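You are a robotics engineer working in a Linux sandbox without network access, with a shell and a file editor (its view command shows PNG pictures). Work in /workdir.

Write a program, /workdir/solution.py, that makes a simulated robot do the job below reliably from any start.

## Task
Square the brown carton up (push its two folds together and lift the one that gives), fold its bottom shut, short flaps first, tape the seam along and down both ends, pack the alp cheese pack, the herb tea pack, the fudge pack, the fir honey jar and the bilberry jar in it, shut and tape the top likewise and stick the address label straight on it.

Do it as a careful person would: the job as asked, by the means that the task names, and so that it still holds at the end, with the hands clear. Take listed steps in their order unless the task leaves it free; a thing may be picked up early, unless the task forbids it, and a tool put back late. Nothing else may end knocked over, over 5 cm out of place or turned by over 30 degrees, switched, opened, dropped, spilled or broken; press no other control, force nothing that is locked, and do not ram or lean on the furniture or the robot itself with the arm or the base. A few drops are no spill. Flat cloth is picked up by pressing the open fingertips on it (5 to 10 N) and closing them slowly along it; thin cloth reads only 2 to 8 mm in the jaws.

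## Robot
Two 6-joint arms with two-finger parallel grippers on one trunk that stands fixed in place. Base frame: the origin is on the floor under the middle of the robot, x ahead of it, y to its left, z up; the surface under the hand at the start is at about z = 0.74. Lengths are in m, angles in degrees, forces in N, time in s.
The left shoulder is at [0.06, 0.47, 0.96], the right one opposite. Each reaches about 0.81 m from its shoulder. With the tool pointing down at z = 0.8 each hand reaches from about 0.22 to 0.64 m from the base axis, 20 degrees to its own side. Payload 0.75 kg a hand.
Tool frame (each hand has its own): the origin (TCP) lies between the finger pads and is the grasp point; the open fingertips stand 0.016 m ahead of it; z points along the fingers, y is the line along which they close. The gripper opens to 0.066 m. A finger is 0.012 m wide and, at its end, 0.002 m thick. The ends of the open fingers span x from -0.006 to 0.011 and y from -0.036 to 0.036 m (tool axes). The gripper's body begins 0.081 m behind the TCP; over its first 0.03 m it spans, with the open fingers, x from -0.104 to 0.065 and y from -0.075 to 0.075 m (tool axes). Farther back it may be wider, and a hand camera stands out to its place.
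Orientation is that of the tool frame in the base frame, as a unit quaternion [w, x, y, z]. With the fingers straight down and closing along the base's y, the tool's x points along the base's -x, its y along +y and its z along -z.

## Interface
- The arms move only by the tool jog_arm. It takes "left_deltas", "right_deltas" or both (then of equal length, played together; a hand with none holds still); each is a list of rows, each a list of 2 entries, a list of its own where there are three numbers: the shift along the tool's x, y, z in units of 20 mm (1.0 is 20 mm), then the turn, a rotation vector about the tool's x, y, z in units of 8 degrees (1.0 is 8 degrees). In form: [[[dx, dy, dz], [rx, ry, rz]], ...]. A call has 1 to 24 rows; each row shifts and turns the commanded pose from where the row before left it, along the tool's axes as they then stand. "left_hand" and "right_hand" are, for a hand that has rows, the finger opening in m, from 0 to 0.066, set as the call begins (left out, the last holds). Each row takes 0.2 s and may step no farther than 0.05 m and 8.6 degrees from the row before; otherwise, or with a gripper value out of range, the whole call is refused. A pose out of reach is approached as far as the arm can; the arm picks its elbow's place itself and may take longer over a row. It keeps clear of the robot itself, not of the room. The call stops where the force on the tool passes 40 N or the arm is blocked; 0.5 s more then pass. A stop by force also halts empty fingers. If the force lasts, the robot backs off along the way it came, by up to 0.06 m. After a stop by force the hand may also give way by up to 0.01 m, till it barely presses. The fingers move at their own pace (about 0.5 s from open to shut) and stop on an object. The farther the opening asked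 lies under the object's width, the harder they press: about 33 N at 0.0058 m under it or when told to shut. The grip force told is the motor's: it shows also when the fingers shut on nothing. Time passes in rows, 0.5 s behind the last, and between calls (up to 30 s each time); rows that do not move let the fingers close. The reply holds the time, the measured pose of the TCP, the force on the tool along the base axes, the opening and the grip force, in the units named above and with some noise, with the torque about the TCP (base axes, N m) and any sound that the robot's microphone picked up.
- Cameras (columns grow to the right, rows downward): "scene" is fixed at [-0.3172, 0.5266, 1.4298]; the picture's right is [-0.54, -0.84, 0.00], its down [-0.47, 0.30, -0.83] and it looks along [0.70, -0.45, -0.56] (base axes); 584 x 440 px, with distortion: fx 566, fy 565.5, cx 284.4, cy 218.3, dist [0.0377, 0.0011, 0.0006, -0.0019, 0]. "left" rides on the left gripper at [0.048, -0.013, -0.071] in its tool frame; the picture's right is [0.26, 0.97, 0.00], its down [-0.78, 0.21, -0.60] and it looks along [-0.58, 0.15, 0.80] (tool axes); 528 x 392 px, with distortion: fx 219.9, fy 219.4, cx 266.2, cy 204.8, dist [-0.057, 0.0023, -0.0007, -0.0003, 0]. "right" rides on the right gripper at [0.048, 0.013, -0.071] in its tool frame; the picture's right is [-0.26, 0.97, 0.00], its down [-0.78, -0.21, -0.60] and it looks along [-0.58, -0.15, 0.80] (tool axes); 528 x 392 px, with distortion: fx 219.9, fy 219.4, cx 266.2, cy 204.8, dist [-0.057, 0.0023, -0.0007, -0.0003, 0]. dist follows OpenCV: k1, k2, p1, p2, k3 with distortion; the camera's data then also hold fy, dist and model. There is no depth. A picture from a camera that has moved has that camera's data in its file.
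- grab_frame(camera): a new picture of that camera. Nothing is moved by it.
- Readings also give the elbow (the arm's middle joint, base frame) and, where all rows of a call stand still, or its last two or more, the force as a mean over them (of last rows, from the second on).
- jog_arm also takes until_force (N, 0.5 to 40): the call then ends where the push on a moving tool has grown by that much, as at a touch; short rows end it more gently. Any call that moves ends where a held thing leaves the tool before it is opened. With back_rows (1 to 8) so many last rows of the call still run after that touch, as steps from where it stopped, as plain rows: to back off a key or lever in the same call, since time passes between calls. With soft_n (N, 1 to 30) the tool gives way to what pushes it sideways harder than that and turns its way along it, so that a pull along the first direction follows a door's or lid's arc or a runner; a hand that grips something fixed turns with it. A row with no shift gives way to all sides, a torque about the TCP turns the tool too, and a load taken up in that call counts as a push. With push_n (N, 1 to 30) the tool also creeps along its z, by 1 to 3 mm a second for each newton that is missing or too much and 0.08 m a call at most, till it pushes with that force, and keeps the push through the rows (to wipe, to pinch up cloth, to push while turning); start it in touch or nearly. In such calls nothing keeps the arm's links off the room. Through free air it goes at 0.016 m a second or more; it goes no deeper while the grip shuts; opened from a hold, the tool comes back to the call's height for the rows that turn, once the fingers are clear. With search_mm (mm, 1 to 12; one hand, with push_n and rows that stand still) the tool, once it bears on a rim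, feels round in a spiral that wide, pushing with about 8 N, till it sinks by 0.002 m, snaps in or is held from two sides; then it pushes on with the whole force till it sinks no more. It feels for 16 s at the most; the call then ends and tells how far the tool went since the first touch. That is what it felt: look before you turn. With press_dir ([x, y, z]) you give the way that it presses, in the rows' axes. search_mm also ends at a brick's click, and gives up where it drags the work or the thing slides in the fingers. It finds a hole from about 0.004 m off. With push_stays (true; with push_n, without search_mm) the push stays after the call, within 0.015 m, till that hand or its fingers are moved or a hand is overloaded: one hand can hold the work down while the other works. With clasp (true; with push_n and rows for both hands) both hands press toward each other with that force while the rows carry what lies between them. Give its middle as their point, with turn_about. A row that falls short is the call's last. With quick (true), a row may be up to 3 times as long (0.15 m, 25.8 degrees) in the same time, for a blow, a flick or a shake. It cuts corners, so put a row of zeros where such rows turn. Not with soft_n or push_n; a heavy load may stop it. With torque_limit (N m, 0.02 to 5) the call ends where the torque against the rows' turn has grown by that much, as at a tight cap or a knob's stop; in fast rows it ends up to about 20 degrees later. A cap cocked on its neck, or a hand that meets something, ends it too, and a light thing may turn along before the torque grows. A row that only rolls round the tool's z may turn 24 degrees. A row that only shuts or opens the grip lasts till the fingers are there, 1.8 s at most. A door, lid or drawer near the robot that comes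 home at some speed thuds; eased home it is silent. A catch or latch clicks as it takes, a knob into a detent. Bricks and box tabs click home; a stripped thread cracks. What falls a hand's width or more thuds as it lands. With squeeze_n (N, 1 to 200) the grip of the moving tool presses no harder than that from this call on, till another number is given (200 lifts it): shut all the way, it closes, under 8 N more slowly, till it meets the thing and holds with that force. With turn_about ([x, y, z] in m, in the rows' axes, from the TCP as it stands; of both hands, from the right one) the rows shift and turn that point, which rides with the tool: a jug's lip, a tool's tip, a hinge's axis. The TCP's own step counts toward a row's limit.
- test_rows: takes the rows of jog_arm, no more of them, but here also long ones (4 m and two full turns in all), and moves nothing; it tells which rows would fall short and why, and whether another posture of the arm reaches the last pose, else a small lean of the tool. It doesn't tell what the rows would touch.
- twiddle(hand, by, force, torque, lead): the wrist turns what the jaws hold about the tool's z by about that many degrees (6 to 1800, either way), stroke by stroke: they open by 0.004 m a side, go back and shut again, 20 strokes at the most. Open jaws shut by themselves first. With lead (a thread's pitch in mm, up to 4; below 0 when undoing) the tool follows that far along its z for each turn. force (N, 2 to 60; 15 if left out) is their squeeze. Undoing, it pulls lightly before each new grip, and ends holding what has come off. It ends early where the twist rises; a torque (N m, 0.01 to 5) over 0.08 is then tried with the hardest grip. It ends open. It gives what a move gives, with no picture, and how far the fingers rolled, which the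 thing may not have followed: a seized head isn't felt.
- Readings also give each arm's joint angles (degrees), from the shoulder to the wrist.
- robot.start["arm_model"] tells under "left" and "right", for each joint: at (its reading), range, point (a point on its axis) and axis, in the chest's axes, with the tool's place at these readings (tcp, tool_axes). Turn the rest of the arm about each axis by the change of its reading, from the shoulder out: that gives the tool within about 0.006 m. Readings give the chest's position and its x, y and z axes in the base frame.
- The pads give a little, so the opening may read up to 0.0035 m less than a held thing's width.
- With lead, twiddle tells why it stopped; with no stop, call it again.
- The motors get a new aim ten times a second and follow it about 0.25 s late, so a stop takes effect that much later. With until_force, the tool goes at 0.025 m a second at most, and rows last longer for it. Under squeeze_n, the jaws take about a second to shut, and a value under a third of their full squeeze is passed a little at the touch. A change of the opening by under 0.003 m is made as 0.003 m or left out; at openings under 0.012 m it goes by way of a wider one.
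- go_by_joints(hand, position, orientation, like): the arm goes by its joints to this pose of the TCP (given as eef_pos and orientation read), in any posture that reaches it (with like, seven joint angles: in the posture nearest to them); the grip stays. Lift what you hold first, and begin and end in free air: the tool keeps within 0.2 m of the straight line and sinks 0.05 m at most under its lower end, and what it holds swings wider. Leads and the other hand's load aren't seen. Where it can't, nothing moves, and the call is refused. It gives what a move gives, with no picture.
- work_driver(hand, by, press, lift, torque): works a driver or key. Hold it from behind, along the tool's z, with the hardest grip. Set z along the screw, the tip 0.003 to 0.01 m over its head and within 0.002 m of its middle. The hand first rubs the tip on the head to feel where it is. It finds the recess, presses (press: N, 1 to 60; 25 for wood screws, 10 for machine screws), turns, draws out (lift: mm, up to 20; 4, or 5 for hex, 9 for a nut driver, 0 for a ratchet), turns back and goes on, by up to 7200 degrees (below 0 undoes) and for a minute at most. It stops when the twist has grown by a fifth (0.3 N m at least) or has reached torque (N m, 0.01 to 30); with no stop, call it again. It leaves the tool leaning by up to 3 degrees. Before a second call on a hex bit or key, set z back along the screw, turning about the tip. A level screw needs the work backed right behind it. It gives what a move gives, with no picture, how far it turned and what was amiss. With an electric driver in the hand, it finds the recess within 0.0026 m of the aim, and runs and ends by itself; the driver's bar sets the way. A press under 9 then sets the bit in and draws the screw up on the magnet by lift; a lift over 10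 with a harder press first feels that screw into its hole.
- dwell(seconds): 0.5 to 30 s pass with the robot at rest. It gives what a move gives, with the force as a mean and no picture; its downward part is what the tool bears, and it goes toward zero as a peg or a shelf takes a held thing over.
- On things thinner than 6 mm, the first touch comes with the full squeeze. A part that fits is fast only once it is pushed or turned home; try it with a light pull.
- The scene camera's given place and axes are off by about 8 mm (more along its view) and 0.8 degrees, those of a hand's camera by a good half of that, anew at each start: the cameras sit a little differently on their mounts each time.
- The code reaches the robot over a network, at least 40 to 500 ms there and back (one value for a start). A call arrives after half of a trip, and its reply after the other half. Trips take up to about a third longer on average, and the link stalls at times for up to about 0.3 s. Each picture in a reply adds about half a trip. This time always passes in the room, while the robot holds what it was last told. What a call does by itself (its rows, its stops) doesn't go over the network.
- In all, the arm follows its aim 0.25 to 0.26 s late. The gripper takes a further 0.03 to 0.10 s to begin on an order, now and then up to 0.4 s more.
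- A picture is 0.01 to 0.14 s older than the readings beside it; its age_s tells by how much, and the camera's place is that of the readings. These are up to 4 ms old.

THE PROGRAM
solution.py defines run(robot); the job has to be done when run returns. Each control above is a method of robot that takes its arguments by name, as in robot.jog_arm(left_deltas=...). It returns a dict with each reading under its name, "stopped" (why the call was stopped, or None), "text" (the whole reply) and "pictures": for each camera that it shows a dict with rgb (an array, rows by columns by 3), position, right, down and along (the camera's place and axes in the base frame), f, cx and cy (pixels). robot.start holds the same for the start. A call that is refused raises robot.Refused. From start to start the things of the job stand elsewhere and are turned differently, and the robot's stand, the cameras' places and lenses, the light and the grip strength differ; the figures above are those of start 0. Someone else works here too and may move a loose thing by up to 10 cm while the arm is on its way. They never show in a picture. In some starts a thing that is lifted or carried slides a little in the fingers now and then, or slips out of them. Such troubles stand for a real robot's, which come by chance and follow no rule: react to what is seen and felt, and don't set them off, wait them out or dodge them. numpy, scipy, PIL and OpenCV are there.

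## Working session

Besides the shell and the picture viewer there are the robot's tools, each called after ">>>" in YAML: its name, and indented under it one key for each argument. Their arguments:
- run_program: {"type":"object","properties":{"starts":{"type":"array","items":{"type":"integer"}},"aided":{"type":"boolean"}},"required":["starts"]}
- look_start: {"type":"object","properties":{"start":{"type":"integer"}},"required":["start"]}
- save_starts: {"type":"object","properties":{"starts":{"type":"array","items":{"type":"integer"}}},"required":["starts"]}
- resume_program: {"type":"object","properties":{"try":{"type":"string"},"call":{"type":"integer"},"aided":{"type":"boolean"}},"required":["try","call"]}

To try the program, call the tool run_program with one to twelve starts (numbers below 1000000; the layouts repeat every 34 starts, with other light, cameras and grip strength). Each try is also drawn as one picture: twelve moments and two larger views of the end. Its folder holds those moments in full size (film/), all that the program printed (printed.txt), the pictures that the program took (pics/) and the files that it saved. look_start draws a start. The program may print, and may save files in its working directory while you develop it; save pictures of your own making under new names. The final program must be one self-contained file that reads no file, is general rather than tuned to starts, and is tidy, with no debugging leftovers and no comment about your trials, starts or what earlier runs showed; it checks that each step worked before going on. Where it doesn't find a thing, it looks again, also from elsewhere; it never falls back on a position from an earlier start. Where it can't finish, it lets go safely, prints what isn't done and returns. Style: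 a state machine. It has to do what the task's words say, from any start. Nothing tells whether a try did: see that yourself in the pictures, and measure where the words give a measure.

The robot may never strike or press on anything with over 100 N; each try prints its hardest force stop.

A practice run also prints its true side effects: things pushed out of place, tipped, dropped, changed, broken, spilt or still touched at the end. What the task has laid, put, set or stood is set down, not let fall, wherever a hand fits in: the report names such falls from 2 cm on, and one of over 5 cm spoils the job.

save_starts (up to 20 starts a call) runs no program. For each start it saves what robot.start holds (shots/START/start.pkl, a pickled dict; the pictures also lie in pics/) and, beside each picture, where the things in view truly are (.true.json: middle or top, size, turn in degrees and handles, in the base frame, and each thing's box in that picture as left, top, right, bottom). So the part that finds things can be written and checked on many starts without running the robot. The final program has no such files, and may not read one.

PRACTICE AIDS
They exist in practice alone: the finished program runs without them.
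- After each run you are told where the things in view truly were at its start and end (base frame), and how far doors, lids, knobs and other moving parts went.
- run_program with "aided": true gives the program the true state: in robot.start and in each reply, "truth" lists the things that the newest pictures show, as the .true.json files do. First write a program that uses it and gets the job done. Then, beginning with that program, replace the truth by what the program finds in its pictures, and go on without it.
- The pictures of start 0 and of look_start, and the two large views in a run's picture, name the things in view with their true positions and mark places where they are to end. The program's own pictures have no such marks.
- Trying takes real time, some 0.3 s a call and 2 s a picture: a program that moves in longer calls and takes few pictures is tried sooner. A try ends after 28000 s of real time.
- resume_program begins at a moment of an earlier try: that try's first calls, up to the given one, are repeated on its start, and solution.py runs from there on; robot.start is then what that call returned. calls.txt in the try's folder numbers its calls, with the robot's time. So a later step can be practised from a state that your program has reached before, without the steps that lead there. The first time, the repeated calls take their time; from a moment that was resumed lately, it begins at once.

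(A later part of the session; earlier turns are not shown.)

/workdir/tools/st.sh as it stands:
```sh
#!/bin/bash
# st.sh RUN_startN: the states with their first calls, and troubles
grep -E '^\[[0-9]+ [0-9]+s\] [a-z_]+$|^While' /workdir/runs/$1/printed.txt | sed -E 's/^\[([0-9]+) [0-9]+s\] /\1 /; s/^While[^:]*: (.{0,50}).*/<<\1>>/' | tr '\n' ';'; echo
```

```bash
cd /workdir; for s in 4 10 11 12 15 17 18 21 22 23 24 19; do echo "== $s"; bash tools/st.sh 077_start$s; done
```

```text
== 4
0 survey;37 gather;37 make_room;80 square;112 true_up;116 stand_up;137 fold_short_flaps;173 fold_long_flaps;190 place_for_taping;194 fetch_gun;209 tape;278 return_gun;287 check_tape;297 turn_over;319 align;345 splay;374 pick;385 put;406 pick;418 put;438 pick;449 put;469 pick;480 put;499 pick;512 put;530 fold_short_flaps;551 fold_long_flaps;594 place_for_taping;598 fetch_gun;612 tape;687 return_gun;696 check_tape;<<there is not enough tape on the near end.>>;710 place_for_taping;714 fetch_gun;741 tape;815 return_gun;824 check_tape;<<there is not enough tape on the near end.>>;838 place_for_taping;842 fetch_gun;869 tape;944 return_gun;953 check_tape;963 peel_label;977 stick_label;997 press_label;1046 tidy_gun;1046 rest;1048 end;
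== 10
0 survey;36 gather;36 make_room;74 square;104 true_up;108 stand_up;128 fold_short_flaps;149 fold_long_flaps;168 place_for_taping;187 fetch_gun;199 tape;273 return_gun;282 check_tape;292 turn_over;315 align;340 splay;368 pick;379 put;397 pick;409 put;429 pick;442 put;461 pick;472 put;492 pick;503 put;522 fold_short_flaps;545 fold_long_flaps;584 place_for_taping;<<the arm stopped: stopped in row 10 (left hand): th>>;601 place_for_taping;620 fetch_gun;633 tape;705 return_gun;714 check_tape;724 peel_label;742 stick_label;762 press_label;810 tidy_gun;810 rest;811 end;
== 11
0 survey;37 gather;62 make_room;81 square;115 true_up;119 stand_up;138 fold_short_flaps;171 fold_long_flaps;188 place_for_taping;192 fetch_gun;205 tape;271 return_gun;280 check_tape;290 turn_over;312 align;338 splay;367 pick;378 put;396 pick;408 put;428 pick;439 put;456 pick;<<the fir honey jar has been moved.>>;467 pick;<<the fir honey jar has been moved.>>;478 pick;489 put;506 pick;517 put;533 fold_short_flaps;556 fold_long_flaps;595 place_for_taping;599 fetch_gun;624 tape;697 return_gun;706 check_tape;<<there is not enough tape on the near end.>>;720 place_for_taping;724 fetch_gun;736 tape;811 return_gun;820 check_tape;831 peel_label;843 stick_label;862 press_label;910 tidy_gun;910 rest;912 end;
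== 12
0 survey;38 gather;38 make_room;74 square;112 true_up;116 stand_up;<<a pose was out of reach.>>;123 find_fallen;127 true_up;131 stand_up;<<a pose was out of reach.>>;137 find_fallen;141 true_up;145 stand_up;163 fold_short_flaps;200 fold_long_flaps;218 place_for_taping;236 fetch_gun;249 tape;315 return_gun;324 check_tape;334 turn_over;356 align;381 splay;406 pick;417 put;438 pick;451 put;468 pick;480 put;500 pick;512 put;531 pick;544 put;563 fold_short_flaps;583 fold_long_flaps;624 place_for_taping;642 fetch_gun;654 tape;725 return_gun;734 check_tape;744 peel_label;759 stick_label;780 press_label;828 tidy_gun;828 rest;829 end;
== 15
0 survey;37 gather;37 make_room;73 square;102 true_up;106 stand_up;128 fold_short_flaps;148 fold_long_flaps;167 place_for_taping;171 fetch_gun;184 tape;254 return_gun;263 check_tape;273 turn_over;296 align;321 splay;349 pick;360 put;379 pick;391 put;410 pick;421 put;436 pick;447 put;464 pick;478 put;496 fold_short_flaps;520 fold_long_flaps;558 place_for_taping;562 fetch_gun;574 tape;645 return_gun;654 check_tape;664 peel_label;679 stick_label;698 press_label;747 tidy_gun;747 rest;748 end;
== 17
0 survey;36 gather;36 make_room;55 square;<<the arm stopped: stopped in row 5 (left hand): the>>;80 make_room;100 square;<<a finger slipped off its fold.>>;125 make_room;132 square;166 true_up;170 stand_up;189 fold_short_flaps;207 fold_long_flaps;226 place_for_taping;245 fetch_gun;260 tape;326 return_gun;335 check_tape;345 turn_over;368 align;393 splay;422 pick;433 put;453 pick;465 put;483 pick;496 put;516 pick;527 put;547 pick;558 put;577 fold_short_flaps;600 fold_long_flaps;639 place_for_taping;658 fetch_gun;670 tape;743 return_gun;752 check_tape;762 peel_label;775 stick_label;795 press_label;842 tidy_gun;842 rest;843 end;
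== 18
0 survey;37 gather;37 make_room;<<the right arm has no way to get there.>>;53 make_room;<<the right arm has no way to get there.>>;69 make_room;<<the right arm has no way to get there.>>;85 make_room;<<the right arm has no way to get there.>>;101 give_up;102 end;
== 21
0 survey;37 gather;37 make_room;74 square;103 true_up;107 stand_up;128 fold_short_flaps;162 fold_long_flaps;181 place_for_taping;185 fetch_gun;198 tape;264 return_gun;273 check_tape;283 turn_over;307 align;333 splay;362 pick;373 put;393 pick;404 put;419 pick;432 put;452 pick;463 put;483 pick;495 put;514 fold_short_flaps;537 fold_long_flaps;574 place_for_taping;578 fetch_gun;590 tape;661 return_gun;670 check_tape;680 peel_label;695 stick_label;716 press_label;763 tidy_gun;763 rest;764 end;
== 22
0 survey;37 gather;37 make_room;74 square;127 true_up;148 stand_up;166 fold_short_flaps;199 fold_long_flaps;219 place_for_taping;238 fetch_gun;250 tape;323 return_gun;332 check_tape;342 turn_over;367 align;392 splay;419 pick;430 put;450 pick;462 put;479 pick;491 put;510 pick;522 put;542 pick;553 put;572 fold_short_flaps;595 fold_long_flaps;634 place_for_taping;638 fetch_gun;650 tape;723 return_gun;732 check_tape;742 peel_label;758 stick_label;781 press_label;829 tidy_gun;829 rest;831 end;
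== 23
0 survey;37 gather;37 make_room;76 square;111 true_up;115 stand_up;136 fold_short_flaps;157 fold_long_flaps;175 place_for_taping;179 fetch_gun;191 tape;259 return_gun;268 check_tape;278 turn_over;302 align;326 splay;354 pick;365 put;386 pick;397 put;416 pick;429 put;448 pick;459 put;478 pick;491 put;510 fold_short_flaps;533 fold_long_flaps;573 place_for_taping;577 fetch_gun;604 tape;677 return_gun;686 check_tape;696 peel_label;710 stick_label;732 press_label;780 tidy_gun;780 rest;781 end;
== 24
0 survey;36 gather;36 make_room;72 square;104 true_up;108 stand_up;128 fold_short_flaps;<<the carton has been moved.>>;159 bring_back;163 fold_short_flaps;167 fold_long_flaps;186 place_for_taping;190 fetch_gun;203 tape;267 return_gun;276 check_tape;286 turn_over;310 align;336 splay;<<the carton has been moved.>>;347 splay;<<the carton has been moved.>>;362 splay;<<the carton has been moved.>>;377 splay;<<the carton has been moved.>>;393 give_up;395 end;
== 19
0 survey;37 gather;37 make_room;75 square;108 true_up;<<the right arm has no way to get there.>>;116 true_up;<<the right arm has no way to get there.>>;124 true_up;<<the right arm has no way to get there.>>;132 true_up;<<the right arm has no way to get there.>>;140 give_up;142 end;
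```

```bash
cd /workdir; cat src/p0_base.py src/p1_arm.py
```

```text
"""Sets up a carton, packs it, tapes it shut and labels it, with two arms and their cameras.

Lengths are in m, angles in degrees, forces in N. Poses are 4 x 4 matrices in the base frame.
"""
import itertools
from collections import Counter
from contextlib import suppress
from dataclasses import dataclass, field, replace

import cv2
import numpy as np
from scipy.ndimage import map_coordinates
from scipy.spatial.transform import Rotation

X, Y, Z = np.eye(3)
TABLE = 0.74


class Trouble(Exception):
    """A step did not go as it should. then names the state to go back to, unless that is the same one."""

    def __init__(self, message, then=None):
        super().__init__(message)
        self.then = then


class NoWay(Trouble):
    """None of the ways that were thought of is within reach and clear."""


# ---------------------------------------------------------------- geometry

def vec(*values):
    return np.array(values, float)


def unit(v):
    return v / np.linalg.norm(v, axis=-1, keepdims=True)


def sin(degrees):
    return np.sin(np.radians(degrees))


def cos(degrees):
    return np.cos(np.radians(degrees))


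def wrap(degrees, period=360):
    return (degrees + period / 2) % period - period / 2


def azimuth(v):
    return np.degrees(np.arctan2(v[..., 1], v[..., 0]))


def heading(degrees):
    return vec(cos(degrees), sin(degrees), 0)


def spin(axis, degrees):
    """The rotation about an axis, or one for each of several angles."""
    return Rotation.from_rotvec(np.multiply.outer(np.radians(degrees), unit(axis))).as_matrix()


def rotation(rotation_vector):
    return Rotation.from_rotvec(rotation_vector, degrees=True).as_matrix()


def turn_between(a, b):
    """The rotation vector from pose a to pose b, in the axes of a."""
    relative = np.swapaxes(a[..., :3, :3], -1, -2) @ b[..., :3, :3]
    return Rotation.from_matrix(relative).as_rotvec(degrees=True)


def axes_from(z, y):
    """Axes with the given z, and y as near to the given one as it can be."""
    z = unit(z)
    y = unit(y - z * (y @ z))
    return np.column_stack([np.cross(y, z), y, z])


def pose(position=(0, 0, 0), axes=np.eye(3)):
    matrix = np.zeros(np.shape(axes)[:-2] + (4, 4))
    matrix[..., :3, :3], matrix[..., :3, 3], matrix[..., 3, 3] = axes, position, 1
    return matrix


def shifted(frame, shift):
    return pose(shift) @ frame


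def carry(frame, points):
    """Points given in a frame, in that frame's parent."""
    return np.asarray(points, float) @ frame[:3, :3].T + frame[:3, 3]


def within(frame, points):
    """Points given in a frame's parent, in that frame."""
    return (np.asarray(points, float) - frame[:3, 3]) @ frame[:3, :3]


def between(a, b, shares):
    """The poses at these shares of the straight way from a to b."""
    shares = np.asarray(shares, float)[:, None]
    return pose(a[:3, 3] + shares * (b[:3, 3] - a[:3, 3]), a[:3, :3] @ rotation(shares * turn_between(a, b)))


@dataclass
class Block:
    """A cuboid that the arms have to keep clear of."""
    frame: np.ndarray
    half: np.ndarray

    @classmethod
    def spanning(cls, low, high, frame=np.eye(4)):
        low, high = vec(*low), vec(*high)
        return cls(frame @ pose((low + high) / 2), (high - low) / 2)

    def distance(self, points):
        beyond = np.abs(within(self.frame, points)) - self.half
        return np.linalg.norm(np.maximum(beyond, 0), axis=-1) + np.minimum(beyond.max(-1), 0)


# ---------------------------------------------------------------- the arms

UPPER_ARM, FOREARM, HAND, ELBOW_BEND = 0.30594, 0.3, 0.2, 11.31
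WRIST_REACH = 0.601
# The wrist stays bent to one side, because rows can't pass through its straight position.
JOINT_LOW = vec(-168, -98, 8, -168, 10, -168)
JOINT_HIGH = vec(168, 66, 172, 168, 121, 168)
JOINT_LEVER = np.radians(vec(0.5, 0.5, 0.4, 0.2, 0.2, 0.12))
JOINT_FRICTION = vec(0.1, 0.95, 0.48, 0.15, 0.15, 0.1)
JOINT_STIFFNESS = vec(160, 170, 150, 70, 45, 6)
FINGERTIP = 0.016
OPEN = 0.066
DOWN = axes_from(-Z, Y)
FINGER_RINGS = vec(0.001, 0.011, 0.023, 0.038, 0.055, 0.075)
TIP_BALLS = 12
HAND_BALLS = np.array([(0, y, -0.092, 0.02) for y in (-0.058, -0.03, 0, 0.03, 0.058)]
                      + [(0.05, y, -0.086, 0.017) for y in (-0.012, 0.012)]
                      + [(-0.082, 0, -0.12, 0.03), (-0.04, 0, -0.125, 0.026)]
                      + [(0, 0, z, 0.036) for z in (-0.128, -0.165, -0.2)])
NO_LOAD = np.zeros((0, 4))
ROBOT_BLOCKS = [Block.spanning((-0.3, -0.64, 0.6), (0.18, 0.64, 0.83)),
                Block.spanning((-0.26, -0.06, 0.8), (-0.14, 0.06, 1.8))]


def at_tip(point, axes):
    """The tool pose with the fingertips at a point."""
    return pose(point - FINGERTIP * axes[:, 2], axes)


def leaning(degrees, toward):
    """Tool axes, pointing down but for a lean toward an azimuth, the jaws closing in the plane of the lean."""
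    return spin(Z, toward + 90) @ spin(X, degrees) @ DOWN


def rolled(frame):
    """The same grip with the two fingers swapped."""
    return frame @ pose(axes=spin(Z, 180))


class Arm:
    """One arm: its kinematics, its shape and what it was last told."""

    def __init__(self, name):
        self.name = name
        self.mirror = -1 if name == "left" else 1
        self.shoulder = vec(0.06, -0.47 * self.mirror, 0.96)
        self.offsets = np.zeros(6)      # true joint angles less their readings
        self.read = np.zeros(6)         # the joint angles that the motors report
        self.aim = np.zeros(6)          # the true joint angles wanted
        self.sent = np.zeros(6)         # the command that is to bring them about
        self.drift = np.zeros(6)        # the way that each joint last moved
        self.push = np.zeros(3)         # the force that the hand is to exert
        self.push_point = FINGERTIP * Z
        self.gap = OPEN
        self.shunned = []               # joint angles at which the robot would not go on
        self.hold()

    def hold(self, frame=pose(axes=DOWN), balls=NO_LOAD, weight=0.0, max_tilt=120):
        """Notes what the hand holds: its frame in the tool's, balls round it, its weight and how far its z may tip."""
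        self.load = np.c_[carry(frame, balls[:, :3]), balls[:, 3]]
        self.weight, self.upward, self.max_tilt = weight, frame[:3, 2], max_tilt

    def chain(self, q):
        """The elbow, the wrist, and the axes of the base, the forearm and the tool."""
        base = spin(Z, self.mirror * q[..., 0])
        elbow = self.shoulder + UPPER_ARM * (base @ spin(Y, q[..., 1] + ELBOW_BEND))[..., 2]
        fore = base @ spin(Y, q[..., 1] + q[..., 2])
        tool = fore @ spin(Z, self.mirror * q[..., 3]) @ spin(Y, q[..., 4]) @ spin(Z, self.mirror * q[..., 5])
        return elbow, elbow + FOREARM * fore[..., 2], base, fore, tool

    def tool(self, q):
        _, wrist, _, _, axes = self.chain(q)
        return pose(wrist + HAND * axes[..., 2], axes)

    def joints(self, frames):
        """Joint angles for tool poses, and how far inside its range the arm stays (degrees or mm)."""
        frames = np.asarray(frames)
        span = frames[..., :3, 3] - HAND * frames[..., :3, 2] - self.shoulder
        reach = np.linalg.norm(span, axis=-1)
        fold = np.degrees(np.arccos(np.clip(
            (reach ** 2 - UPPER_ARM ** 2 - FOREARM ** 2) / (2 * UPPER_ARM * FOREARM), -1, 1)))
        upper = np.degrees(np.arccos(span[..., 2] / reach)
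                           - np.arctan2(FOREARM * sin(fold), UPPER_ARM + FOREARM * cos(fold)))
        m = np.swapaxes(spin(Z, azimuth(span)) @ spin(Y, upper + fold), -1, -2) @ frames[..., :3, :3]
        q = np.stack([self.mirror * azimuth(span), upper - ELBOW_BEND, fold + ELBOW_BEND,
                      self.mirror * azimuth(m[..., :, 2]), np.degrees(np.arccos(np.clip(m[..., 2, 2], -1, 1))),
                      self.mirror * np.degrees(np.arctan2(m[..., 2, 1], -m[..., 2, 0]))], -1)
        return q, np.minimum(np.minimum(q - JOINT_LOW, JOINT_HIGH - q).min(-1), 1000 * (WRIST_REACH - reach))

    def drawn_in(self, frame):
        """A tool pose, shifted toward the shoulder as far as is needed to bring it well within reach."""
        span = frame[:3, 3] - HAND * frame[:3, 2] - self.shoulder
        return shifted(frame, -unit(span) * max(np.linalg.norm(span) + 0.012 - WRIST_REACH, 0))

    def give(self, q, force):
        """How far the joints yield when the hand exerts a force."""
        elbow, wrist, base, fore, tool = self.chain(q)
        point = wrist + tool @ (HAND * Z + self.push_point)
        axes = [self.mirror * Z, base[:, 1], base[:, 1], self.mirror * fore[:, 2],
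                (fore @ spin(Z, self.mirror * q[3]))[:, 1], self.mirror * tool[:, 2]]
        pivots = np.array([self.shoulder, self.shoulder, elbow, wrist, wrist, wrist])
        return np.degrees(np.cross(axes, point - pivots) @ force / JOINT_STIFFNESS)

    def hand_balls(self, gap, load):
        """Balls (x, y, z, radius) that fill the hand and its load, in the tool frame, fingertips first."""
        radius = np.minimum(0.001 + 0.195 * FINGER_RINGS, 0.012)
        width = np.minimum(0.006 + 0.39 * FINGER_RINGS, 0.03) - radius
        fingers = [(a * w, b * (gap / 2 + r), FINGERTIP - d, r)
                   for d, r, w in zip(FINGER_RINGS, radius, width) for a in (-1, 1) for b in (-1, 1)]
        return np.vstack([fingers, HAND_BALLS, load])

    def balls(self, q, gap=None, load=None):
        """Centres and radii of balls that fill the arm, for each row of joint angles. The upper arm's come last."""
        hand = self.hand_balls(self.gap if gap is None else gap, self.load if load is None else load)
        elbow, wrist, _, _, tool = self.chain(np.atleast_2d(q))
        centres = [wrist[:, None] + (hand[:, :3] + HAND * Z) @ np.swapaxes(tool, 1, 2),
                   wrist[:, None] + vec(0.15, 0.3, 0.45, 0.6, 0.8)[:, None] * (elbow - wrist)[:, None],
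                   elbow[:, None] + vec(0, 0.25, 0.5, 0.75, 1)[:, None] * (self.shoulder - elbow)[:, None],
                   np.broadcast_to(self.shoulder - 0.08 * Z, (len(tool), 1, 3))]
        return np.concatenate(centres, 1), np.r_[hand[:, 3], [0.038] * 5, 0.055, 0.045, 0.045, 0.045, 0.08, 0.1]

    def apart(self, q, other, gap=None):
        """The room left to the balls of the other arm, for each row of joint angles."""
        centres, radii = self.balls(q, gap)
        distances = np.linalg.norm(centres[:, :, None] - other[0][:, None], axis=-1)
        return (distances - radii[:, None] - other[1]).min((1, 2)) - 0.008

    def rooms(self, q, blocks, other=None, gap=None, touching=False):
        """The room between the arm and each obstacle, for each row of joint angles.

        other holds the balls of the other arm. With touching, the fingertips and the load don't count.
        """
        centres, radii = self.balls(q, gap)
        moving = np.arange(len(radii) - 6)
        if touching:
            moving = np.r_[TIP_BALLS:len(moving) - 5 - len(self.load), moving[-5:]]
        points, sizes = centres[:, moving], radii[moving]
        room = [(block.distance(points) - sizes).min(1) for block in blocks + ROBOT_BLOCKS]
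        room.append((points[..., 2] - TABLE - sizes).min(1))
        own = np.linalg.norm(points[:, :-5, None] - centres[:, None, -5:], axis=-1)
        room.append((own - sizes[:-5, None] - radii[-5:]).min((1, 2)))
        if other is not None:
            room.append(self.apart(q, other, gap))
        return np.array(room)

    def clearance(self, *arguments):
        return self.rooms(*arguments).min(0)

    @property
    def where(self):
        """The tool's pose as measured."""
        return self.tool(self.read + self.offsets)

    @property
    def target(self):
        return self.tool(self.aim)

    @property
    def tip(self):
        return carry(self.where, FINGERTIP * Z)


def joint_line(points, spacing):
    """Evenly spaced joint angles along a chain of joint angles, both ends included."""
    points = np.array(points)
    along = np.r_[0, np.cumsum(np.linalg.norm(np.diff(points, axis=0) * JOINT_LEVER, axis=1) + 1e-9)]
    marks = np.linspace(0, along[-1], int(along[-1] / spacing) + 2)
    return np.column_stack([np.interp(marks, along, joint) for joint in points.T])


def find_route(arm, goal, blocks, other, gap):
    """A chain of joint angles from the arm's aim to a goal that keeps clear of everything, or None."""
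    ends = np.array([arm.aim, goal])
    end_rooms = arm.rooms(ends, blocks, other, gap)[:, None] - 0.003
    rng = np.random.default_rng(0)

    def clear(a, b):
        line = joint_line([a, b], 0.015)
        from_ends = np.linalg.norm((line[:, None] - ends) * JOINT_LEVER, axis=-1)
        wanted = np.minimum((end_rooms + 0.12 * from_ends).min(2), 0.022)
        return (np.all(arm.tool(line)[:, 2, :3] @ arm.upward > cos(arm.max_tilt))
                and np.all(arm.rooms(line, blocks, other, gap) > wanted))

    def length(chain):
        return np.linalg.norm(np.diff(chain, axis=0) * JOINT_LEVER, axis=1).sum()

    def shortened(chain):
        for _ in range(60):
            marks = joint_line(chain, 0.03)
            i, j = np.sort(rng.choice(len(marks), 2, replace=False))
            along = np.array([length(chain[:k + 1]) for k in range(len(chain))]) / length(chain) * (len(marks) - 1)
            shorter = np.vstack([chain[along < i], marks[[i, j]], chain[along > j + 1e-6]])
            if length(shorter) < length(chain) - 0.01 and clear(marks[i], marks[j]):
                chain = shorter
        return chain

    if clear(*ends):
        return ends
    trees = [[ends[:1]], [ends[1:]]]
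    for k in range(1200):
        grown, opposite = trees[k % 2], trees[1 - k % 2]
        if k < 12:
            sample = arm.joints(shifted(arm.tool(ends[k % 2]), 0.04 * (1 + k // 2) * Z))[0]
        else:
            sample = ends[0] + rng.uniform(-0.2, 1.2, 6) * (ends[1] - ends[0]) + rng.normal(0, 30, 6)
        sample = np.clip(sample, JOINT_LOW + (3, 3, 22, 3, 3, 3), JOINT_HIGH - 3)
        branch = min(grown, key=lambda chain: length([chain[-1], sample]))
        node = branch[-1] + (sample - branch[-1]) * min(1, rng.uniform(0.04, 0.3) / length([branch[-1], sample]))
        if not clear(branch[-1], node):
            continue
        grown.append(np.vstack([branch, node]))
        for meeting in sorted(opposite, key=lambda chain: length([chain[-1], node]))[:2]:
            if clear(node, meeting[-1]):
                chain = np.vstack([grown[-1], meeting[::-1]])
                return shortened(chain[::-1] if k % 2 else chain)
    return None


class Body:
    """Moves the two arms and keeps their readings."""

    def __init__(self, robot):
        self.robot = robot
        self.left, self.right = self.arms = Arm("left"), Arm("right")
        self.sounds = []
        self.note(robot.start)
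        for arm in self.arms:
            self.adopt(arm)

    def other(self, arm):
        return self.right if arm is self.left else self.left

    def note(self, reply):
        self.reply = reply
        if reply.get("heard"):
            self.sounds.append(str(reply["heard"]))
        for arm in self.arms:
            w, x, y, z = reply[arm.name + "_orientation"]
            frame = pose(reply[arm.name + "_eef_pos"], Rotation.from_quat([x, y, z, w]).as_matrix())
            arm.read = arm.joints(frame)[0]

    @staticmethod
    def adopt(arm):
        """Takes the measured pose as the commanded one, as the robot does after a stop."""
        arm.sent, arm.aim = arm.read.copy(), arm.read + arm.offsets
        arm.drift, arm.push = np.zeros(6), np.zeros(3)

    def opening(self, arm):
        return self.reply[arm.name + "_finger_gap"]

    def force(self, arm):
        return vec(*self.reply[arm.name + "_contact_force"])

    def play(self, tracks, rest=1, push=None, gaps=None, **options):
        """Follows rows of joint angles, leading the soft joints by their friction and by the push wanted."""
        count = len(next(iter(tracks.values())))
        states = {}
        for arm, track in tracks.items():
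            force = vec(*(push or {}).get(arm, arm.push))
            aim, drift, rows = arm.aim, arm.drift, [np.r_[arm.sent, arm.aim, arm.drift, arm.push]]
            for k, q in enumerate(track, 1):
                now = arm.push + (force - arm.push) * k / count
                drift, aim = np.clip(drift + (q - aim) / 0.15, -1, 1), q
                rows.append(np.r_[q - arm.offsets + JOINT_FRICTION * drift + arm.give(q, now + arm.weight * Z), q, drift, now])
            states[arm] = np.array(rows)
        parts = np.ones(count)
        for arm, rows in states.items():
            frames = arm.tool(rows[:, :6])
            parts = np.maximum.reduce([parts, np.linalg.norm(np.diff(frames[:, :3, 3], axis=0), axis=1) / 0.042,
                                       np.linalg.norm(turn_between(frames[:-1], frames[1:]), axis=1) / 7.8])
        marks = np.r_[0, np.concatenate([k + np.arange(1, n + 1) / n for k, n in enumerate(np.ceil(parts))]),
                      [count] * rest]
        for arm, rows in states.items():
            states[arm] = np.column_stack([np.interp(marks, np.arange(count + 1), column) for column in rows.T])
        for arm, gap in (gaps or {}).items():
            options[arm.name + "_hand"] = arm.gap = float(gap)
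        for first in range(0, len(marks) - 1, 24):
            self.send({arm: rows[first:first + 25] for arm, rows in states.items()}, options)

    def send(self, states, options):
        deltas = {}
        for arm, rows in states.items():
            frames = arm.tool(rows[:, :6])
            shifts = np.einsum("nij,ni->nj", frames[:-1, :3, :3], np.diff(frames[:, :3, 3], axis=0))
            turns = turn_between(frames[:-1], frames[1:])
            deltas[arm.name + "_deltas"] = np.stack([shifts / 0.02, turns / 8], 1).tolist()
            arm.sent, arm.aim, arm.drift, arm.push = np.split(rows[-1], [6, 12, 18])
        self.note(self.robot.jog_arm(**deltas, **options))
        short = any("out of reach" in key for key in self.reply)
        if short or self.reply["stopped"]:
            for arm in states:
                self.adopt(arm)
                arm.shunned += [arm.aim] if short else []
            raise Trouble("a pose was out of reach" if short else f"the arm stopped: {self.reply['stopped']}")

    def move(self, ways, step=0.025, turn=6.0, rows=1, **options):
        """Goes in straight lines through one or more tool poses for each arm, the arms in step."""
        ways = {arm: np.concatenate([[arm.target], np.reshape(way, (-1, 4, 4))]) for arm, way in ways.items()}
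        counts = rows
        for way in ways.values():
            counts = np.maximum(counts, np.maximum(np.linalg.norm(np.diff(way[:, :3, 3], axis=0), axis=1) / step,
                                                   np.linalg.norm(turn_between(way[:-1], way[1:]), axis=1) / turn))
        counts = np.ceil(counts - 1e-6)
        tracks = {}
        for arm, way in ways.items():
            frames = np.concatenate([between(a, b, np.arange(1, n + 1) / n) for a, b, n in zip(way, way[1:], counts)])
            tracks[arm], margins = arm.joints(frames)
            jumps = np.abs(np.diff(np.vstack([arm.aim, tracks[arm]]), axis=0))
            if margins.min() < min(-3, arm.joints(way[0])[1] - 1) or jumps.max() > 60:
                raise Trouble(f"the {arm.name} arm can't follow its way")
        self.play(tracks, **options)

    def stay(self, *arms, **options):
        self.move({arm: arm.target for arm in arms}, **options)

    def grip(self, arm, gap, **options):
        self.stay(arm, gaps={arm: gap}, rest=4, **options)

    def feel(self, directions, limit, stride=0.004):
        """Moves hands on till each meets something, and leaves them just touching. Tells how far each went."""
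        def resistance(arm):
            return (1500 * (arm.target - arm.where)[:3, 3] - self.force(arm)) @ directions[arm]

        starts = {arm: arm.target for arm in directions}
        idle = {arm: np.clip(resistance(arm), 0, 7) for arm in directions}
        for _ in range(int(limit / stride) + 3):
            free = [arm for arm in directions if resistance(arm) < idle[arm] + 12]
            if not free:
                break
            self.move({arm: shifted(arm.target, stride * directions[arm]) for arm in free})
        else:
            raise Trouble("a hand did not meet what it felt for")
        gone = {arm: ((arm.where - starts[arm])[:3, 3] @ way) * way for arm, way in directions.items()}
        self.move({arm: shifted(starts[arm], gone[arm]) for arm in directions}, rest=0)
        return gone

    def settle(self, *arms):
        """In free air, learns how far each arm sags under its command, to make up for it from now on."""
        for arm in arms:
            arm.sent = arm.sent + 0.7 * np.clip(arm.read + arm.offsets - arm.aim, -3, 3)

    def trim(self, *arms, tolerance=0.0015):
        """In free air, moves the hands on till they are measured where they were told to go."""
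        for _ in range(2):
            goals = {arm: arm.target for arm in arms if np.linalg.norm(
                carry(arm.where, arm.push_point) - carry(arm.target, arm.push_point)) > tolerance}
            for arm in goals:
                error = np.clip(arm.read + arm.offsets - arm.aim, -4, 4)
                arm.aim, arm.sent = arm.aim + error, arm.sent + error
            if goals:
                self.move(goals, rest=1)

    def travel(self, goals, blocks, gaps=None):
        """Takes the arms to tool poses (or joint angles) by routes that keep clear of the blocks and each other."""
        goals = {arm: goal if goal.ndim == 1 else arm.joints(goal)[0] for arm, goal in goals.items()}
        gaps = gaps or {}
        if any(arm.joints(arm.tool(q))[1] < -3 or q[2] < 16 for arm, q in goals.items()):
            raise Trouble("a goal is out of reach")
        for order in itertools.permutations(goals):
            routes, standing = {}, {arm: arm.aim for arm in self.arms}
            for arm in order:
                other = self.other(arm)
                route = find_route(arm, goals[arm], blocks, other.balls(standing[other]), gaps.get(arm))
                if route is None:
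                    break
                routes[arm], standing[arm] = route, goals[arm]
            else:
                break
        else:
            raise Trouble("no clear route")
        lines = {arm: joint_line(route, 0.035) for arm, route in routes.items()}
        count = max(map(len, lines.values()))
        even = {arm: line[np.minimum(np.arange(count), len(line) - 1)] for arm, line in lines.items()}
        together = len(even) == 1 or self.left.apart(even[self.left], self.right.balls(even[self.right])).min() > 0.025
        for batch in [even] if together else [{arm: line} for arm, line in lines.items()]:
            self.play({arm: line[1:] for arm, line in batch.items()}, rest=2,
                      push={arm: np.zeros(3) for arm in batch}, gaps={arm: gaps[arm] for arm in batch if arm in gaps})
            self.settle(*batch)
```

```bash
cd /workdir; cat src/p5_setup.py
```

```text
# ---------------------------------------------------------------- setting the carton up

PLATE = 0.18                # how far the robot's base plate reaches over the table
STANDING, SITTING = HINGES[1] + FLAP, 0.058     # the height of the carton's middle, on open flaps and on shut ones
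BOTTOM_PLACE, TOP_PLACE = vec(0.355, -0.05, 153), vec(0.365, 0.005, 155)
FOLD_TRIES = (-0.002, 14), (-0.004, 19), (0, 19), (-0.003, 24), (-0.001, 24)      # the right finger's height, and the squeeze
ROLLS = (0, 180)
FLAP_GRIPS = list(itertools.product(range(-60, 61, 12), ROLLS))
LEG = 0.054                 # how far the tape runs down either end
WALL = END + ROLLER_RADIUS  # where the roller runs along an end
GUN_WEIGHT = 5
GUN_DROOP = 48              # the gun turns in the jaws by its own weight, till its handle meets the palm
GUN_BALLS = vec((0, 0, 0.014, 0.016), (0, 0, 0.044, 0.016), (-0.03, 0.015, 0.029, 0.033), (-0.065, 0.03, 0.029, 0.033),
                *[(*(ROLL + 0.025 * heading(a))[:2], 0.029, 0.037) for a in (0, 90, 180, 270)],
                (-0.17, 0.035, 0.015, 0.02), (-0.17, 0.06, 0.015, 0.02))


def left_fold(flat, shear):
    """Where the left fold is pushed to as the walls rise, which keeps the right one within reach."""
    return FOLD - np.interp(shear, (54, 64, 84), (0, 0.25, 1)) * np.clip(flat[1, 3] + 0.095, 0, 0.095)


def left_at_fold(flat, shear, fold, along, lean, swing, roll):
    """The shut hand's fingertips push the left fold, and the wall just above it once that is steep."""
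    axes = leaning(np.interp(shear, (30, 70), (lean, 42)), 90 + swing) @ spin(Z, roll)
    up = np.interp(shear, (42, 54, 74), (0, 0.007, 0.012))
    return flat @ at_tip(vec(along, fold + 0.002 + 0.4 * up - up * cos(shear), up), axes)


def right_at_fold(flat, shear, fold, along, swing, late_swing, roll):
    """The open hand's outer finger bears on the right fold, in the notch that opens between its two walls."""
    axes = leaning(np.interp(shear, (20, 75), (15, 38)), np.interp(shear, (30, 90), (swing, late_swing)) - 90)
    edge = vec(along, fold - 0.24 - 0.17 * cos(shear), 0.004 + 0.17 * sin(shear))
    return flat @ at_tip(edge + OPEN / 2 * axes[:, 1] * np.sign(axes[2, 1]), axes @ spin(Z, roll))


def fold_ways(flat):
    """For either hand: its way while the carton is squared as a function of its options, those, and its opening."""
    stages = [(shear, left_fold(flat, shear)) for shear in (2, 30, 54, 64, 84, 110, 137)]
    return [(lambda *option: [left_at_fold(flat, *stage, *option) for stage in [(2, FOLD + 0.008)] + stages[:-2]],
             list(itertools.product((0, -0.025, 0.025), (35, 26, 18), (0, -20, 20), ROLLS)), 0),
            (lambda *option: [right_at_fold(flat, *stage, *option) for stage in [(0, FOLD - 0.008)] + stages],
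             list(itertools.product((0, -0.018, 0.018), (0, -15, 15, -28), (0, -20), ROLLS)), OPEN)]


def carrying(frames, slant, roll):
    """The left hand before the carton's flap at +y, then on it as the carton goes through some frames."""
    grip = pose((0, HALF_WIDTH, HINGES[1] + 0.072), spin(Y, slant) @ axes_from(-Z, Y) @ spin(Z, roll))
    return [frames[0] @ grip @ pose(-0.05 * Z)] + [frame @ grip for frame in frames]


def standing_up(start, goal):
    """The frames through which the lying carton is turned onto its end."""
    yaw, turn = azimuth(-start[:3, 2]), azimuth(-goal[:3, 1]) - azimuth(-start[:3, 2])
    stages = [(0, 0, 0, 0), (15, 0.1, 0, 0.01), (28, 0.2, 0.07, 0.02), (40, 0.3, 0.15, 0.03), (53, 0.42, 0.3, 0.04),
              (65, 0.55, 0.45, 0.05), (85, 0.8, 0.8, 0.045), (90, 1, 1, 0.035), (90, 1, 1, 0)]
    return [pose((*(start[:2, 3] + moved * (goal - start)[:2, 3]), TABLE + lift + STANDING * sin(pitch) + SIDE * cos(pitch)),
                 spin(Z, yaw + turned * turn) @ spin(Y, pitch) @ LYING) for pitch, moved, turned, lift in stages]


def squared(flat, opened=2):
    """The frame in which the carton comes to lie as it is squared."""
    centre = carry(flat, (FOLD - 0.12 + left_fold(flat, 90) - left_fold(flat, opened)) * Y)
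    return lying((*centre[:2], azimuth(flat[:3, 0])), 90)


def outline(low, high, frame):
    """Points round the foot of a cuboid."""
    sides = np.linspace(vec(*low[:2]), vec(*high[:2]), 15)
    points = [(x, y) for x in sides[:, 0] for y in sides[[0, -1], 1]] + [(x, y) for x in sides[[0, -1], 0] for y in sides[:, 1]]
    return carry(frame, np.c_[points, np.full(len(points), 0.005)])


def flat_outline(place):
    return outline((-STANDING, -FOLD), (STANDING, FOLD), on_table(*place))


def room(points, blocks):
    return min(block.distance(points).min() for block in blocks)


def effort(move):
    """The trouble of moving a thing over the table."""
    return 0.5 * move.any() + 8 * np.linalg.norm(move * (1, 1, 0.003))


def crowding(outlines, blocks):
    """For each of some outlines, a cost that grows as it comes close to any of some blocks."""
    return 3 * np.maximum(1 - np.min([block.distance(outlines).min(-1) for block in blocks], 0) / 0.03, 0) ** 2


def gun_room(gun):
    """The room that the lying tape gun takes up, with that of the hand that takes it."""
    return gun.blocks + [Block.spanning((-0.225, -0.044, 0), (-0.125, 0.113, 0.2), gun.frame)]


def gun_grip(place, roll=180):
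    return on_table(*place) @ pose((-0.196, 0.0345, 0.025), spin(Z, roll) @ DOWN)


def gun_in_hand(droop=GUN_DROOP, shift=(0, 0, 0)):
    grip = np.linalg.inv(on_table(0, 0, 0)) @ gun_grip((0, 0, 0))
    return pose(vec(0.002, 0, 0.006) + shift, spin(Y, -droop)) @ np.linalg.inv(grip)


def roller_at(along, up, tilt):
    """The gun's frame in the carton's, with its roller over the seam, up above the top, and its handle tilted ahead."""
    return pose((along, 0, TOP + up), spin(Y, tilt) @ np.column_stack([-Z, -X, Y])) @ pose(-ROLLER)


def wrist_flex(tilt):
    """How far the roller runs beside where the motors tell, as the loaded wrist gives."""
    return np.interp(tilt, (0, 50, 58, 63), (0.001, 0.004, 0.006, 0.012))


def footprints(frames):
    """Points round the foot of the standing carton, for each of some frames."""
    frames = np.array(frames)
    points = outline((-END, -SIDE), (END, SIDE), np.eye(4)) @ np.swapaxes(frames[:, :3, :3], 1, 2) + frames[:, None, :3, 3]
    return points * (1, 1, 0) + (TABLE + 0.005) * Z


class SetUp(Cell):
    """The steps that turn the flat carton into a box that stands with its bottom up."""

    gun_home = None         # the tape gun where it belongs
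    gun_slipped = False     # whether it has fallen from the hand since it was last seen
    upright = False         # whether the carton has been turned over onto its taped bottom

    def squaring_cost(self, arm, place, blocks):
        way, options, gap = fold_ways(on_table(*place))[self.arms.index(arm)]
        return self.rate(arm, [way(*option) for option in options], blocks, gap=gap)[0].min()

    def squaring_place(self):
        """The nearest place for the flat carton at which it can be squared, once the tape gun is out of the way."""
        raised = vec(*itertools.product((-STANDING, STANDING), (-0.19, 0.23), (0.09,)))
        blocks, but_gun = self.blocks(carton=False), self.blocks(self.gun, carton=False)
        moves = vec(*itertools.product(np.arange(-6, 15, 2) / 100, np.arange(-4, 5) / 100, range(-32, 33, 8)))
        best, least, wanted = self.flat, np.inf, min(room(flat_outline(self.flat), blocks) - 0.002, 0.004)
        goal = self.work_place()

        def standing_cost(place):
            frames = standing_up(squared(on_table(*place)), goal)
            return 3 * self.rate(self.left, [carrying(frames, *grip) for grip in FLAP_GRIPS], [], gap=0.04)[0].min()

        for move in sorted(moves, key=effort):
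            place = self.flat + move
            corners = carry(on_table(*place), raised)
            if effort(move) > least:
                break
            if (corners[:, 0].min() > PLATE + 0.012 and place[0] > self.edge + 0.06 and abs(place[2]) < 32
                    and room(corners, self.fixed) > 0.005
                    and all(room(flat_outline(self.flat + share * move), but_gun) > wanted for share in (1, 0.5))):
                cost = (effort(move) + 30 * max(wanted - room(flat_outline(place), blocks), 0)
                        + sum(self.squaring_cost(arm, place, but_gun) for arm in self.arms) + standing_cost(place))
                if cost < least:
                    best, least = place, cost
        return best

    def gun_place(self, hindrance=lambda gun: 0):
        """The nearest place for the tape gun at which it can be taken for taping and is not much in the way."""
        others, (frames, costs) = self.blocks(self.gun), self.work_places()
        outlines, turning = footprints(frames), vec((max(0.37, self.edge + 0.08), -0.01, TABLE + 0.005))
        moves = vec(*itertools.product(np.arange(-8, 9, 2) / 100, np.arange(-8, 9) / 100, range(-40, 41, 8)))
        best, least = self.gun.place, np.inf
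        for move in sorted(moves, key=effort):
            if effort(move) > least:
                break
            gun = self.gun.moved(move)
            foot = placed(gun.frame, GUN)[:, 0] * (1, 1, 0) + (TABLE + 0.005) * Z
            if not self.in_reach(gun) or move.any() and (
                    room(np.vstack([foot, carry(gun.frame, [0.015 * X])]), others) < 0.012
                    or foot[:, 0].min() < max(PLATE + 0.01, self.edge - 0.03)):
                continue
            cost = effort(move) + 25 * max(0.16 - room(turning, gun.blocks), 0)
            if cost < least:
                cost += hindrance(gun) + 2 * np.min(costs + crowding(outlines, gun_room(gun)))
            if cost < least:
                best, least = gun.place, cost
        return best

    def in_reach(self, gun):
        """Whether the wrist turns far enough to take the tape gun as it is held for taping."""
        q, margin = self.right.joints(gun_grip(gun.place))
        return margin > 3 and q[5] < 0

    def homes(self):
        """The tape gun at places close enough to where it belongs, each with a cost."""
        others = self.blocks(self.gun, carton=False)
        for move in vec(*itertools.product((0, 0.014), (0, -0.012, -0.024, 0.012), range(-24, 25, 4))):
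            gun = self.gun_home.moved(move)
            if room(carry(gun.frame, [0.015 * X, ROLL + 0.055 * Y]) * (1, 1, 0) + TABLE * Z, others) > 0.01 or not move.any():
                yield gun, 0.4 * np.sum((move / (0.024, 0.024, 24)) ** 2)

    def find_gun(self):
        """Looks at the tape gun. Where somebody else has moved it, its home moves along."""
        last = self.gun.block.frame[:2, 3]
        self.find_thing(self.gun, 0.26, self.right)
        moved = self.gun.block.frame[:2, 3] - last
        if np.linalg.norm(moved) > 0.035 and not self.gun_slipped:
            self.gun_home = self.gun_home.moved(vec(*moved, 0))
        self.gun_slipped = False

    def shift_gun(self, place):
        if (place != self.gun.place).any():
            self.take_gun(0)
            self.body.move({self.right: gun_grip(place, 0)}, step=0.008, turn=2.5)
            self.gun.place = place
            self.leave_gun()

    def take_gun(self, roll):
        gun = self.gun
        self.approach({self.right: gun_grip(gun.place, roll)}, {self.right: 0.055}, {self.right: 0.09 * Z},
                      lambda: self.confirm_thing(gun))
        self.body.grip(self.right, 0, squeeze_n=200)
        if not self.holds_gun():
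            raise Trouble("the tape gun's handle is not in the hand")

    def holds_gun(self):
        return 0.013 < self.body.opening(self.right) < 0.027

    def leave_gun(self):
        self.body.grip(self.right, 0.055)
        self.body.move({self.right: shifted(self.right.target, 0.09 * Z)})
        self.find_thing(self.gun, 0.26, self.right)

    def drag_flat(self, place):
        """Presses the open fingertips on the flat carton and draws it to a place."""
        starts, ends = {}, {}
        for arm in self.arms:
            def way(along, across, roll):
                hand = at_tip(vec(along, -across * arm.mirror, 0.017), spin(Z, roll) @ DOWN)
                return [on_table(*at) @ hand for at in (self.flat, place + 0.12 * (place - self.flat))]

            options = itertools.product((0.02, -0.03, -0.09), (0.11, 0.15), (0, -60 * arm.mirror))
            starts[arm], ends[arm] = way(*self.choose(arm, way, options, self.blocks(carton=False),
                                                      lambda along, *_: 3 * abs(along), gap=0.04))
        self.approach(starts, {arm: 0.04 for arm in self.arms}, {arm: 0.05 * Z for arm in self.arms}, self.confirm_carton)
        gone = self.body.feel({arm: -Z for arm in self.arms}, 0.02)
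        self.body.stay(*self.arms, push={arm: -10 * Z for arm in self.arms})
        self.body.move({arm: shifted(ends[arm], gone[arm]) for arm in self.arms}, step=0.006, turn=1.5)
        self.body.move({arm: shifted(arm.where, 0.05 * Z) for arm in self.arms}, push={arm: 0 * Z for arm in self.arms})
        self.flat = place

    def make_room(self):
        """Shifts the tape gun and the flat carton where they would be in the way of squaring."""
        self.gun_home = self.gun_home or self.gun.moved(np.zeros(3))
        self.find_gun()
        self.find_lying()
        if self.carton:
            return
        place, others = self.squaring_place(), self.blocks(self.gun, carton=False)

        def hindrance(gun):
            if room(flat_outline(place), gun.blocks) < 0.01 and (gun.place != self.gun.place).any():
                return np.inf
            return self.squaring_cost(self.right, place, gun.blocks + others) - free

        free = self.squaring_cost(self.right, place, others)
        self.shift_gun(self.gun_place(hindrance))
        for _ in range(2):
            if not self.carton and np.any(np.abs(place - self.flat) > (0.009, 0.009, 4)):
                self.drag_flat(place)
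                self.find_lying()

    def square(self):
        """Pushes the folds together and lifts the right one till the walls stand, then sets their creases."""
        body, left, right = self.body, self.left, self.right
        opened = self.carton.shear if self.carton else 2
        if opened > 72:
            return
        flat, blocks, options = on_table(*self.flat), self.blocks(carton=False), {}
        for arm, (way, choices, gap) in zip(self.arms, fold_ways(flat)):
            liked = vec(options.get(left, choices[0])[0], choices[0][1] - 9 * (self.attempt % 2), choices[0][2])
            options[arm] = self.choose(arm, way, choices, blocks,
                                       lambda *option: np.abs(option[:3] - liked) @ (12, 0.01, 0.005), gap=gap)
        inward = {arm: arm.mirror * flat[:3, 1] for arm in self.arms}
        errors = {arm: 0 * Z for arm in self.arms}
        say(options.values())

        def hands(shear, out=0.0, up=(0, 0)):
            fold = FOLD + left_fold(flat, shear) - left_fold(flat, opened)
            return {arm: shifted(way(flat, shear, fold, *options[arm]), errors[arm] - out * inward[arm] + lift * Z)
                    for arm, way, lift in zip(self.arms, (left_at_fold, right_at_fold), up)}

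        def squeeze(force, shear=0):
            return {left: (force + 2 * (shear > 54)) * inward[left] - 2 * Z,
                    right: force * (cos(0.41 * shear) * inward[right] - sin(0.41 * shear) * Z)}

        def edge_in(out, up, force):
            """The left fingertips slide over the table, and are raised a little where they stick on it."""
            for _ in range(3):
                body.move(hands(opened, out, (0, up)), step=0.003, rest=2, push=squeeze(force, opened))
                if body.force(left)[2] < 13:
                    break
                say('stuck', body.force(left))
                errors[left] += 0.0012 * Z
                body.move(hands(opened, out + 0.005, (0, up)), step=0.004, rest=0)

        def touch(higher):
            for out, up in (0.014, 0.005), (0.01, 0.003), (0.006, 0.001):
                edge_in(out, higher + up, 0)
                body.settle(right)
            say('right high', (right.where - right.target)[2, 3])
            if (right.where - right.target)[2, 3] > 0.003:
                body.trim(right)
            edge_in(0, higher, 1)
            body.stay(left, right, rows=3, rest=2, push=squeeze(7 if opened < 15 else 3, opened))
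            ahead = {arm: (arm.where - arm.target)[:3, 3] @ inward[arm] for arm in self.arms}
            say('ahead', *ahead.values(), right.tip)
            if opened < 15 and sum(ahead.values()) > 0.01:
                raise Trouble("a finger missed its fold")
            for arm in self.arms:
                errors[arm] += np.clip(ahead[arm], -0.008, 0.008) * inward[arm]

        def gives(higher, hardest):
            touch(higher)
            body.move(hands(opened, 0, (0, higher + 0.01)), step=0.004, push=squeeze(9))
            body.stay(left, right, rows=2, rest=2, push=squeeze(hardest))
            for shear, force in (15, hardest - 2), (30, 8):
                body.move(hands(shear), step=0.012, rest=2, push=squeeze(force, shear))
            lag = sum((arm.target - arm.where)[:3, 3] @ inward[arm] for arm in self.arms)
            say('lag', round(lag, 4), wall())
            if lag < -0.014:
                raise Trouble("a finger slipped off its fold")
            if lag > 0.007:
                body.move(hands(opened), step=0.012, push=squeeze(5))
                body.move(hands(opened, 0.008), rows=3, push=squeeze(0))
            return lag <= 0.007

        starts = hands(opened, 0.008, (0.003, -0.007 if opened == 2 else 0))
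        self.approach(starts, {left: 0, right: OPEN}, {arm: -0.07 * starts[arm][:3, 2] for arm in self.arms},
                      self.confirm_carton, 0.012)
        if opened == 2:
            for arm, gone in body.feel({left: -Z, right: -Z}, 0.016).items():
                errors[arm] += gone + 0.003 * Z
            say('table', *errors.values())
            if max(errors[left][2], errors[right][2]) > 0.0055:
                raise Trouble("a finger came down on the carton")
        if opened >= 15:
            touch(-0.006)
        elif not any(gives(*way) for way in FOLD_TRIES[self.attempt:self.attempt + 2]):
            raise Trouble("the folds do not give")
        for shear, force in (42, 6), (54, 4), (64, 4), (74, 3), (84, 3):
            if shear > opened:
                body.move(hands(shear), step=0.012, rest=0, push=squeeze(force, shear))
        for force in 6, 9, 12, 15:
            body.stay(left, right, rows=3, rest=2, push={left: 0 * Z, right: inward[right] - force * Z})
            say('press', force, body.force(right))
            if body.force(right)[2] > 8.5:
                break
        body.move({left: [shifted(left.target, up * Z - out * inward[left])
                          for out, up in ((0.018, -0.008), (0.022, -0.004), (0.03, 0.05))]}, step=0.01)
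        self.carton = Carton(squared(flat, opened))
        self.travel({left: RESTING})
        self.bend_walls(lambda shear: hands(shear)[right], 84, 137, 24)

    def bend_walls(self, hand, start, extreme, hold):
        """Leads the top corner on past square and keeps it there for some rows, while the creases take a set."""
        self.body.move({self.right: [hand(shear) for shear in np.linspace(start, extreme, 5)[1:]]}, step=0.012,
                       rest=hold, push={self.right: max(self.right.push[2], -8) * Z})
        back = [shifted(hand(90 + share * (extreme - 90)), up * Z)
                for share, up in ((0.68, 0.001), (0.35, 0.003), (0.05, 0.012), (-0.15, 0.04))]
        self.body.move({self.right: back}, step=0.015, push={self.right: 0 * Z})

    def true_up(self):
        """Bends the walls again, one way or the other, till they stand square by themselves."""
        right = self.right
        for hold in 40, 80, 0:
            self.find_lying()
            opened, flat = self.carton.shear if self.carton else 0, on_table(*self.flat)
            if opened < 72:
                raise Trouble("the walls have sunk back", then="make_room")
            if abs(opened - 92) < (3.5 if hold else 6):
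                return
            if not hold:
                raise Trouble("the walls do not stay square")
            extreme = 137 if opened < 90 else 50

            def hand(shear, *option):
                return right_at_fold(flat, shear, FOLD + 0.008, *option) @ pose(-0.003 * Z)

            option = self.choose(right, lambda *option: [hand(shear, *option) for shear in np.linspace(opened, extreme, 4)],
                                 fold_ways(flat)[1][1], self.blocks(carton=False), lambda along, *_: 20 * abs(along), gap=OPEN)
            self.travel({self.left: RESTING})
            self.approach({right: shifted(hand(opened, *option), 0.005 * Z)}, {right: OPEN}, {right: 0.04 * Z}, self.confirm_carton)
            self.body.move({right: hand(opened, *option)}, rows=4, push={right: -6 * Z})
            self.bend_walls(lambda shear: hand(shear, *option), opened, extreme, hold)
            self.carton.shear = 90

    def taping_costs(self, frames):
        """How hard it is for the right arm to tape a carton in each of some frames."""
        stages = [(-WALL - 0.04, -0.02, 0), (-WALL, -LEG, -3), (0, 0.012, 15), (0.152, 0.012, 58), (WALL, -0.012, 63),
                  (WALL, -LEG, 63), (WALL + 0.04, -0.01, 40), (WALL + 0.02, 0.05, 25)]
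        guns = np.array(frames)[:, None] @ np.array([shifted(roller_at(*stage), -1.8 * wrist_flex(stage[2]) * Y) for stage in stages])
        grips = [gun_in_hand(GUN_DROOP + more) for more in (-2, 6)] if self.held is None else [self.held]
        hands = guns[:, :, None] @ np.linalg.inv(grips)
        margins = self.right.joints(hands.reshape(-1, 4, 4))[1].reshape(len(guns), -1).min(1)
        balls = GUN_BALLS[:, :3] @ np.swapaxes(guns[..., :3, :3], -1, -2) + guns[..., None, :3, 3]
        clear = np.min([(block.distance(balls) - GUN_BALLS[:, 3]).min((1, 2))
                        for block in self.blocks(self.gun, carton=False) + ROBOT_BLOCKS], 0)
        return np.maximum(1 - margins / 10, 0) ** 2 + np.maximum(1 - clear / 0.015, 0) ** 2

    def standing_costs(self, frames):
        """How bad some frames are for the carton to stand in, the tape gun's place apart."""
        return (crowding(footprints(frames), self.blocks(self.gun, carton=False))
                + np.maximum((self.edge + 0.09 - np.array(frames)[:, 0, 3]) / 0.025, 0) ** 2)

    def work_places(self):
        """Frames in which the carton stands near the middle and is easy to tape, and how much worse each is than the best."""
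        wanted, height = (TOP_PLACE, SITTING) if self.upright else (BOTTOM_PLACE, STANDING)
        places = vec(*itertools.product(np.arange(33, 44) / 100, np.arange(-10, 9) / 100, range(140, 165, 5)))
        frames = pose(np.c_[places[:, :2], np.full(len(places), TABLE + height)], spin(Z, places[:, 2]))
        costs = self.taping_costs(frames) + self.standing_costs(frames) + np.linalg.norm((places - wanted) * (6, 4, 0.015), axis=1)
        costs -= costs.min()
        return frames[costs < 3], costs[costs < 3]

    def work_place(self):
        """The frame in which the carton is to be worked on. It leaves room to take the tape gun and to put it back."""
        frames, costs = self.work_places()
        outlines = footprints(frames)
        if self.upright:
            costs += np.min([cost + crowding(outlines, gun_room(gun)) for gun, cost in self.homes()], 0).clip(0, 1.5)
        return frames[np.argmin(costs + crowding(outlines, gun_room(self.gun)))]

    def carry_carton(self, frames):
        """Takes the carton by its flap at +y, leads it through some frames and sets it down in the last of them."""
        body, left = self.body, self.left
        self.travel({self.right: RESTING})
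        poses = carrying(frames, *self.choose(left, lambda *grip: carrying(frames, *grip), FLAP_GRIPS, self.blocks(carton=False),
                                              lambda slant, _: abs(slant) / 100, gap=0.04, other=self.right.balls(RESTING)))
        self.approach({left: poses[1]}, {left: 0.04}, {left: (poses[0] - poses[1])[:3, 3]}, self.confirm_carton)
        body.grip(left, 0, squeeze_n=200)
        if not 0.0005 < body.opening(left) < 0.006:
            raise Trouble("the flap is not in the hand")
        try:
            body.move({left: poses[2:4]}, step=0.015, turn=4, rest=0, push={left: 1.5 * Z})
            body.move({left: poses[4:-1]}, step=0.015, turn=4, rest=3)
        finally:
            self.carton.frame = frames[np.argmin(np.linalg.norm(np.array(poses[1:])[:, :3, 3] - left.where[:3, 3], axis=1))]
        body.move({left: shifted(poses[-1], 0.003 * Z)}, step=0.006, rest=2, push={left: 0 * Z})
        body.grip(left, 0.03)
        body.move({left: shifted(left.target @ pose(-0.06 * Z), 0.02 * Z)}, step=0.015)

    def stand_up(self):
        """Takes the lying carton by its uppermost bottom flap and stands it on its other end."""
        goal = self.work_place()
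        self.carry_carton(standing_up(self.carton.frame, goal))
        self.carton = Carton(goal, self.carton.shear)
        self.inspect(0.025)

    def find_fallen(self):
        """After a mishap, finds out how the carton has come to rest, and names the state to go on with."""
        centre, seam = self.carton.frame[:2, 3], azimuth(self.carton.frame[:3, 0])
        guesses = [("true_up", Carton(lying((*centre, self.flat[2] + turn), 90))) for turn in (0, 60)]
        guesses += [("fold_short_flaps", Carton(on_table(*centre, yaw) @ pose(STANDING * Z))) for yaw in (seam, 140)]
        state, self.carton = self.likeliest(guesses)
        if state == "true_up":
            self.flat = flat_of(self.carton)
        return state
```

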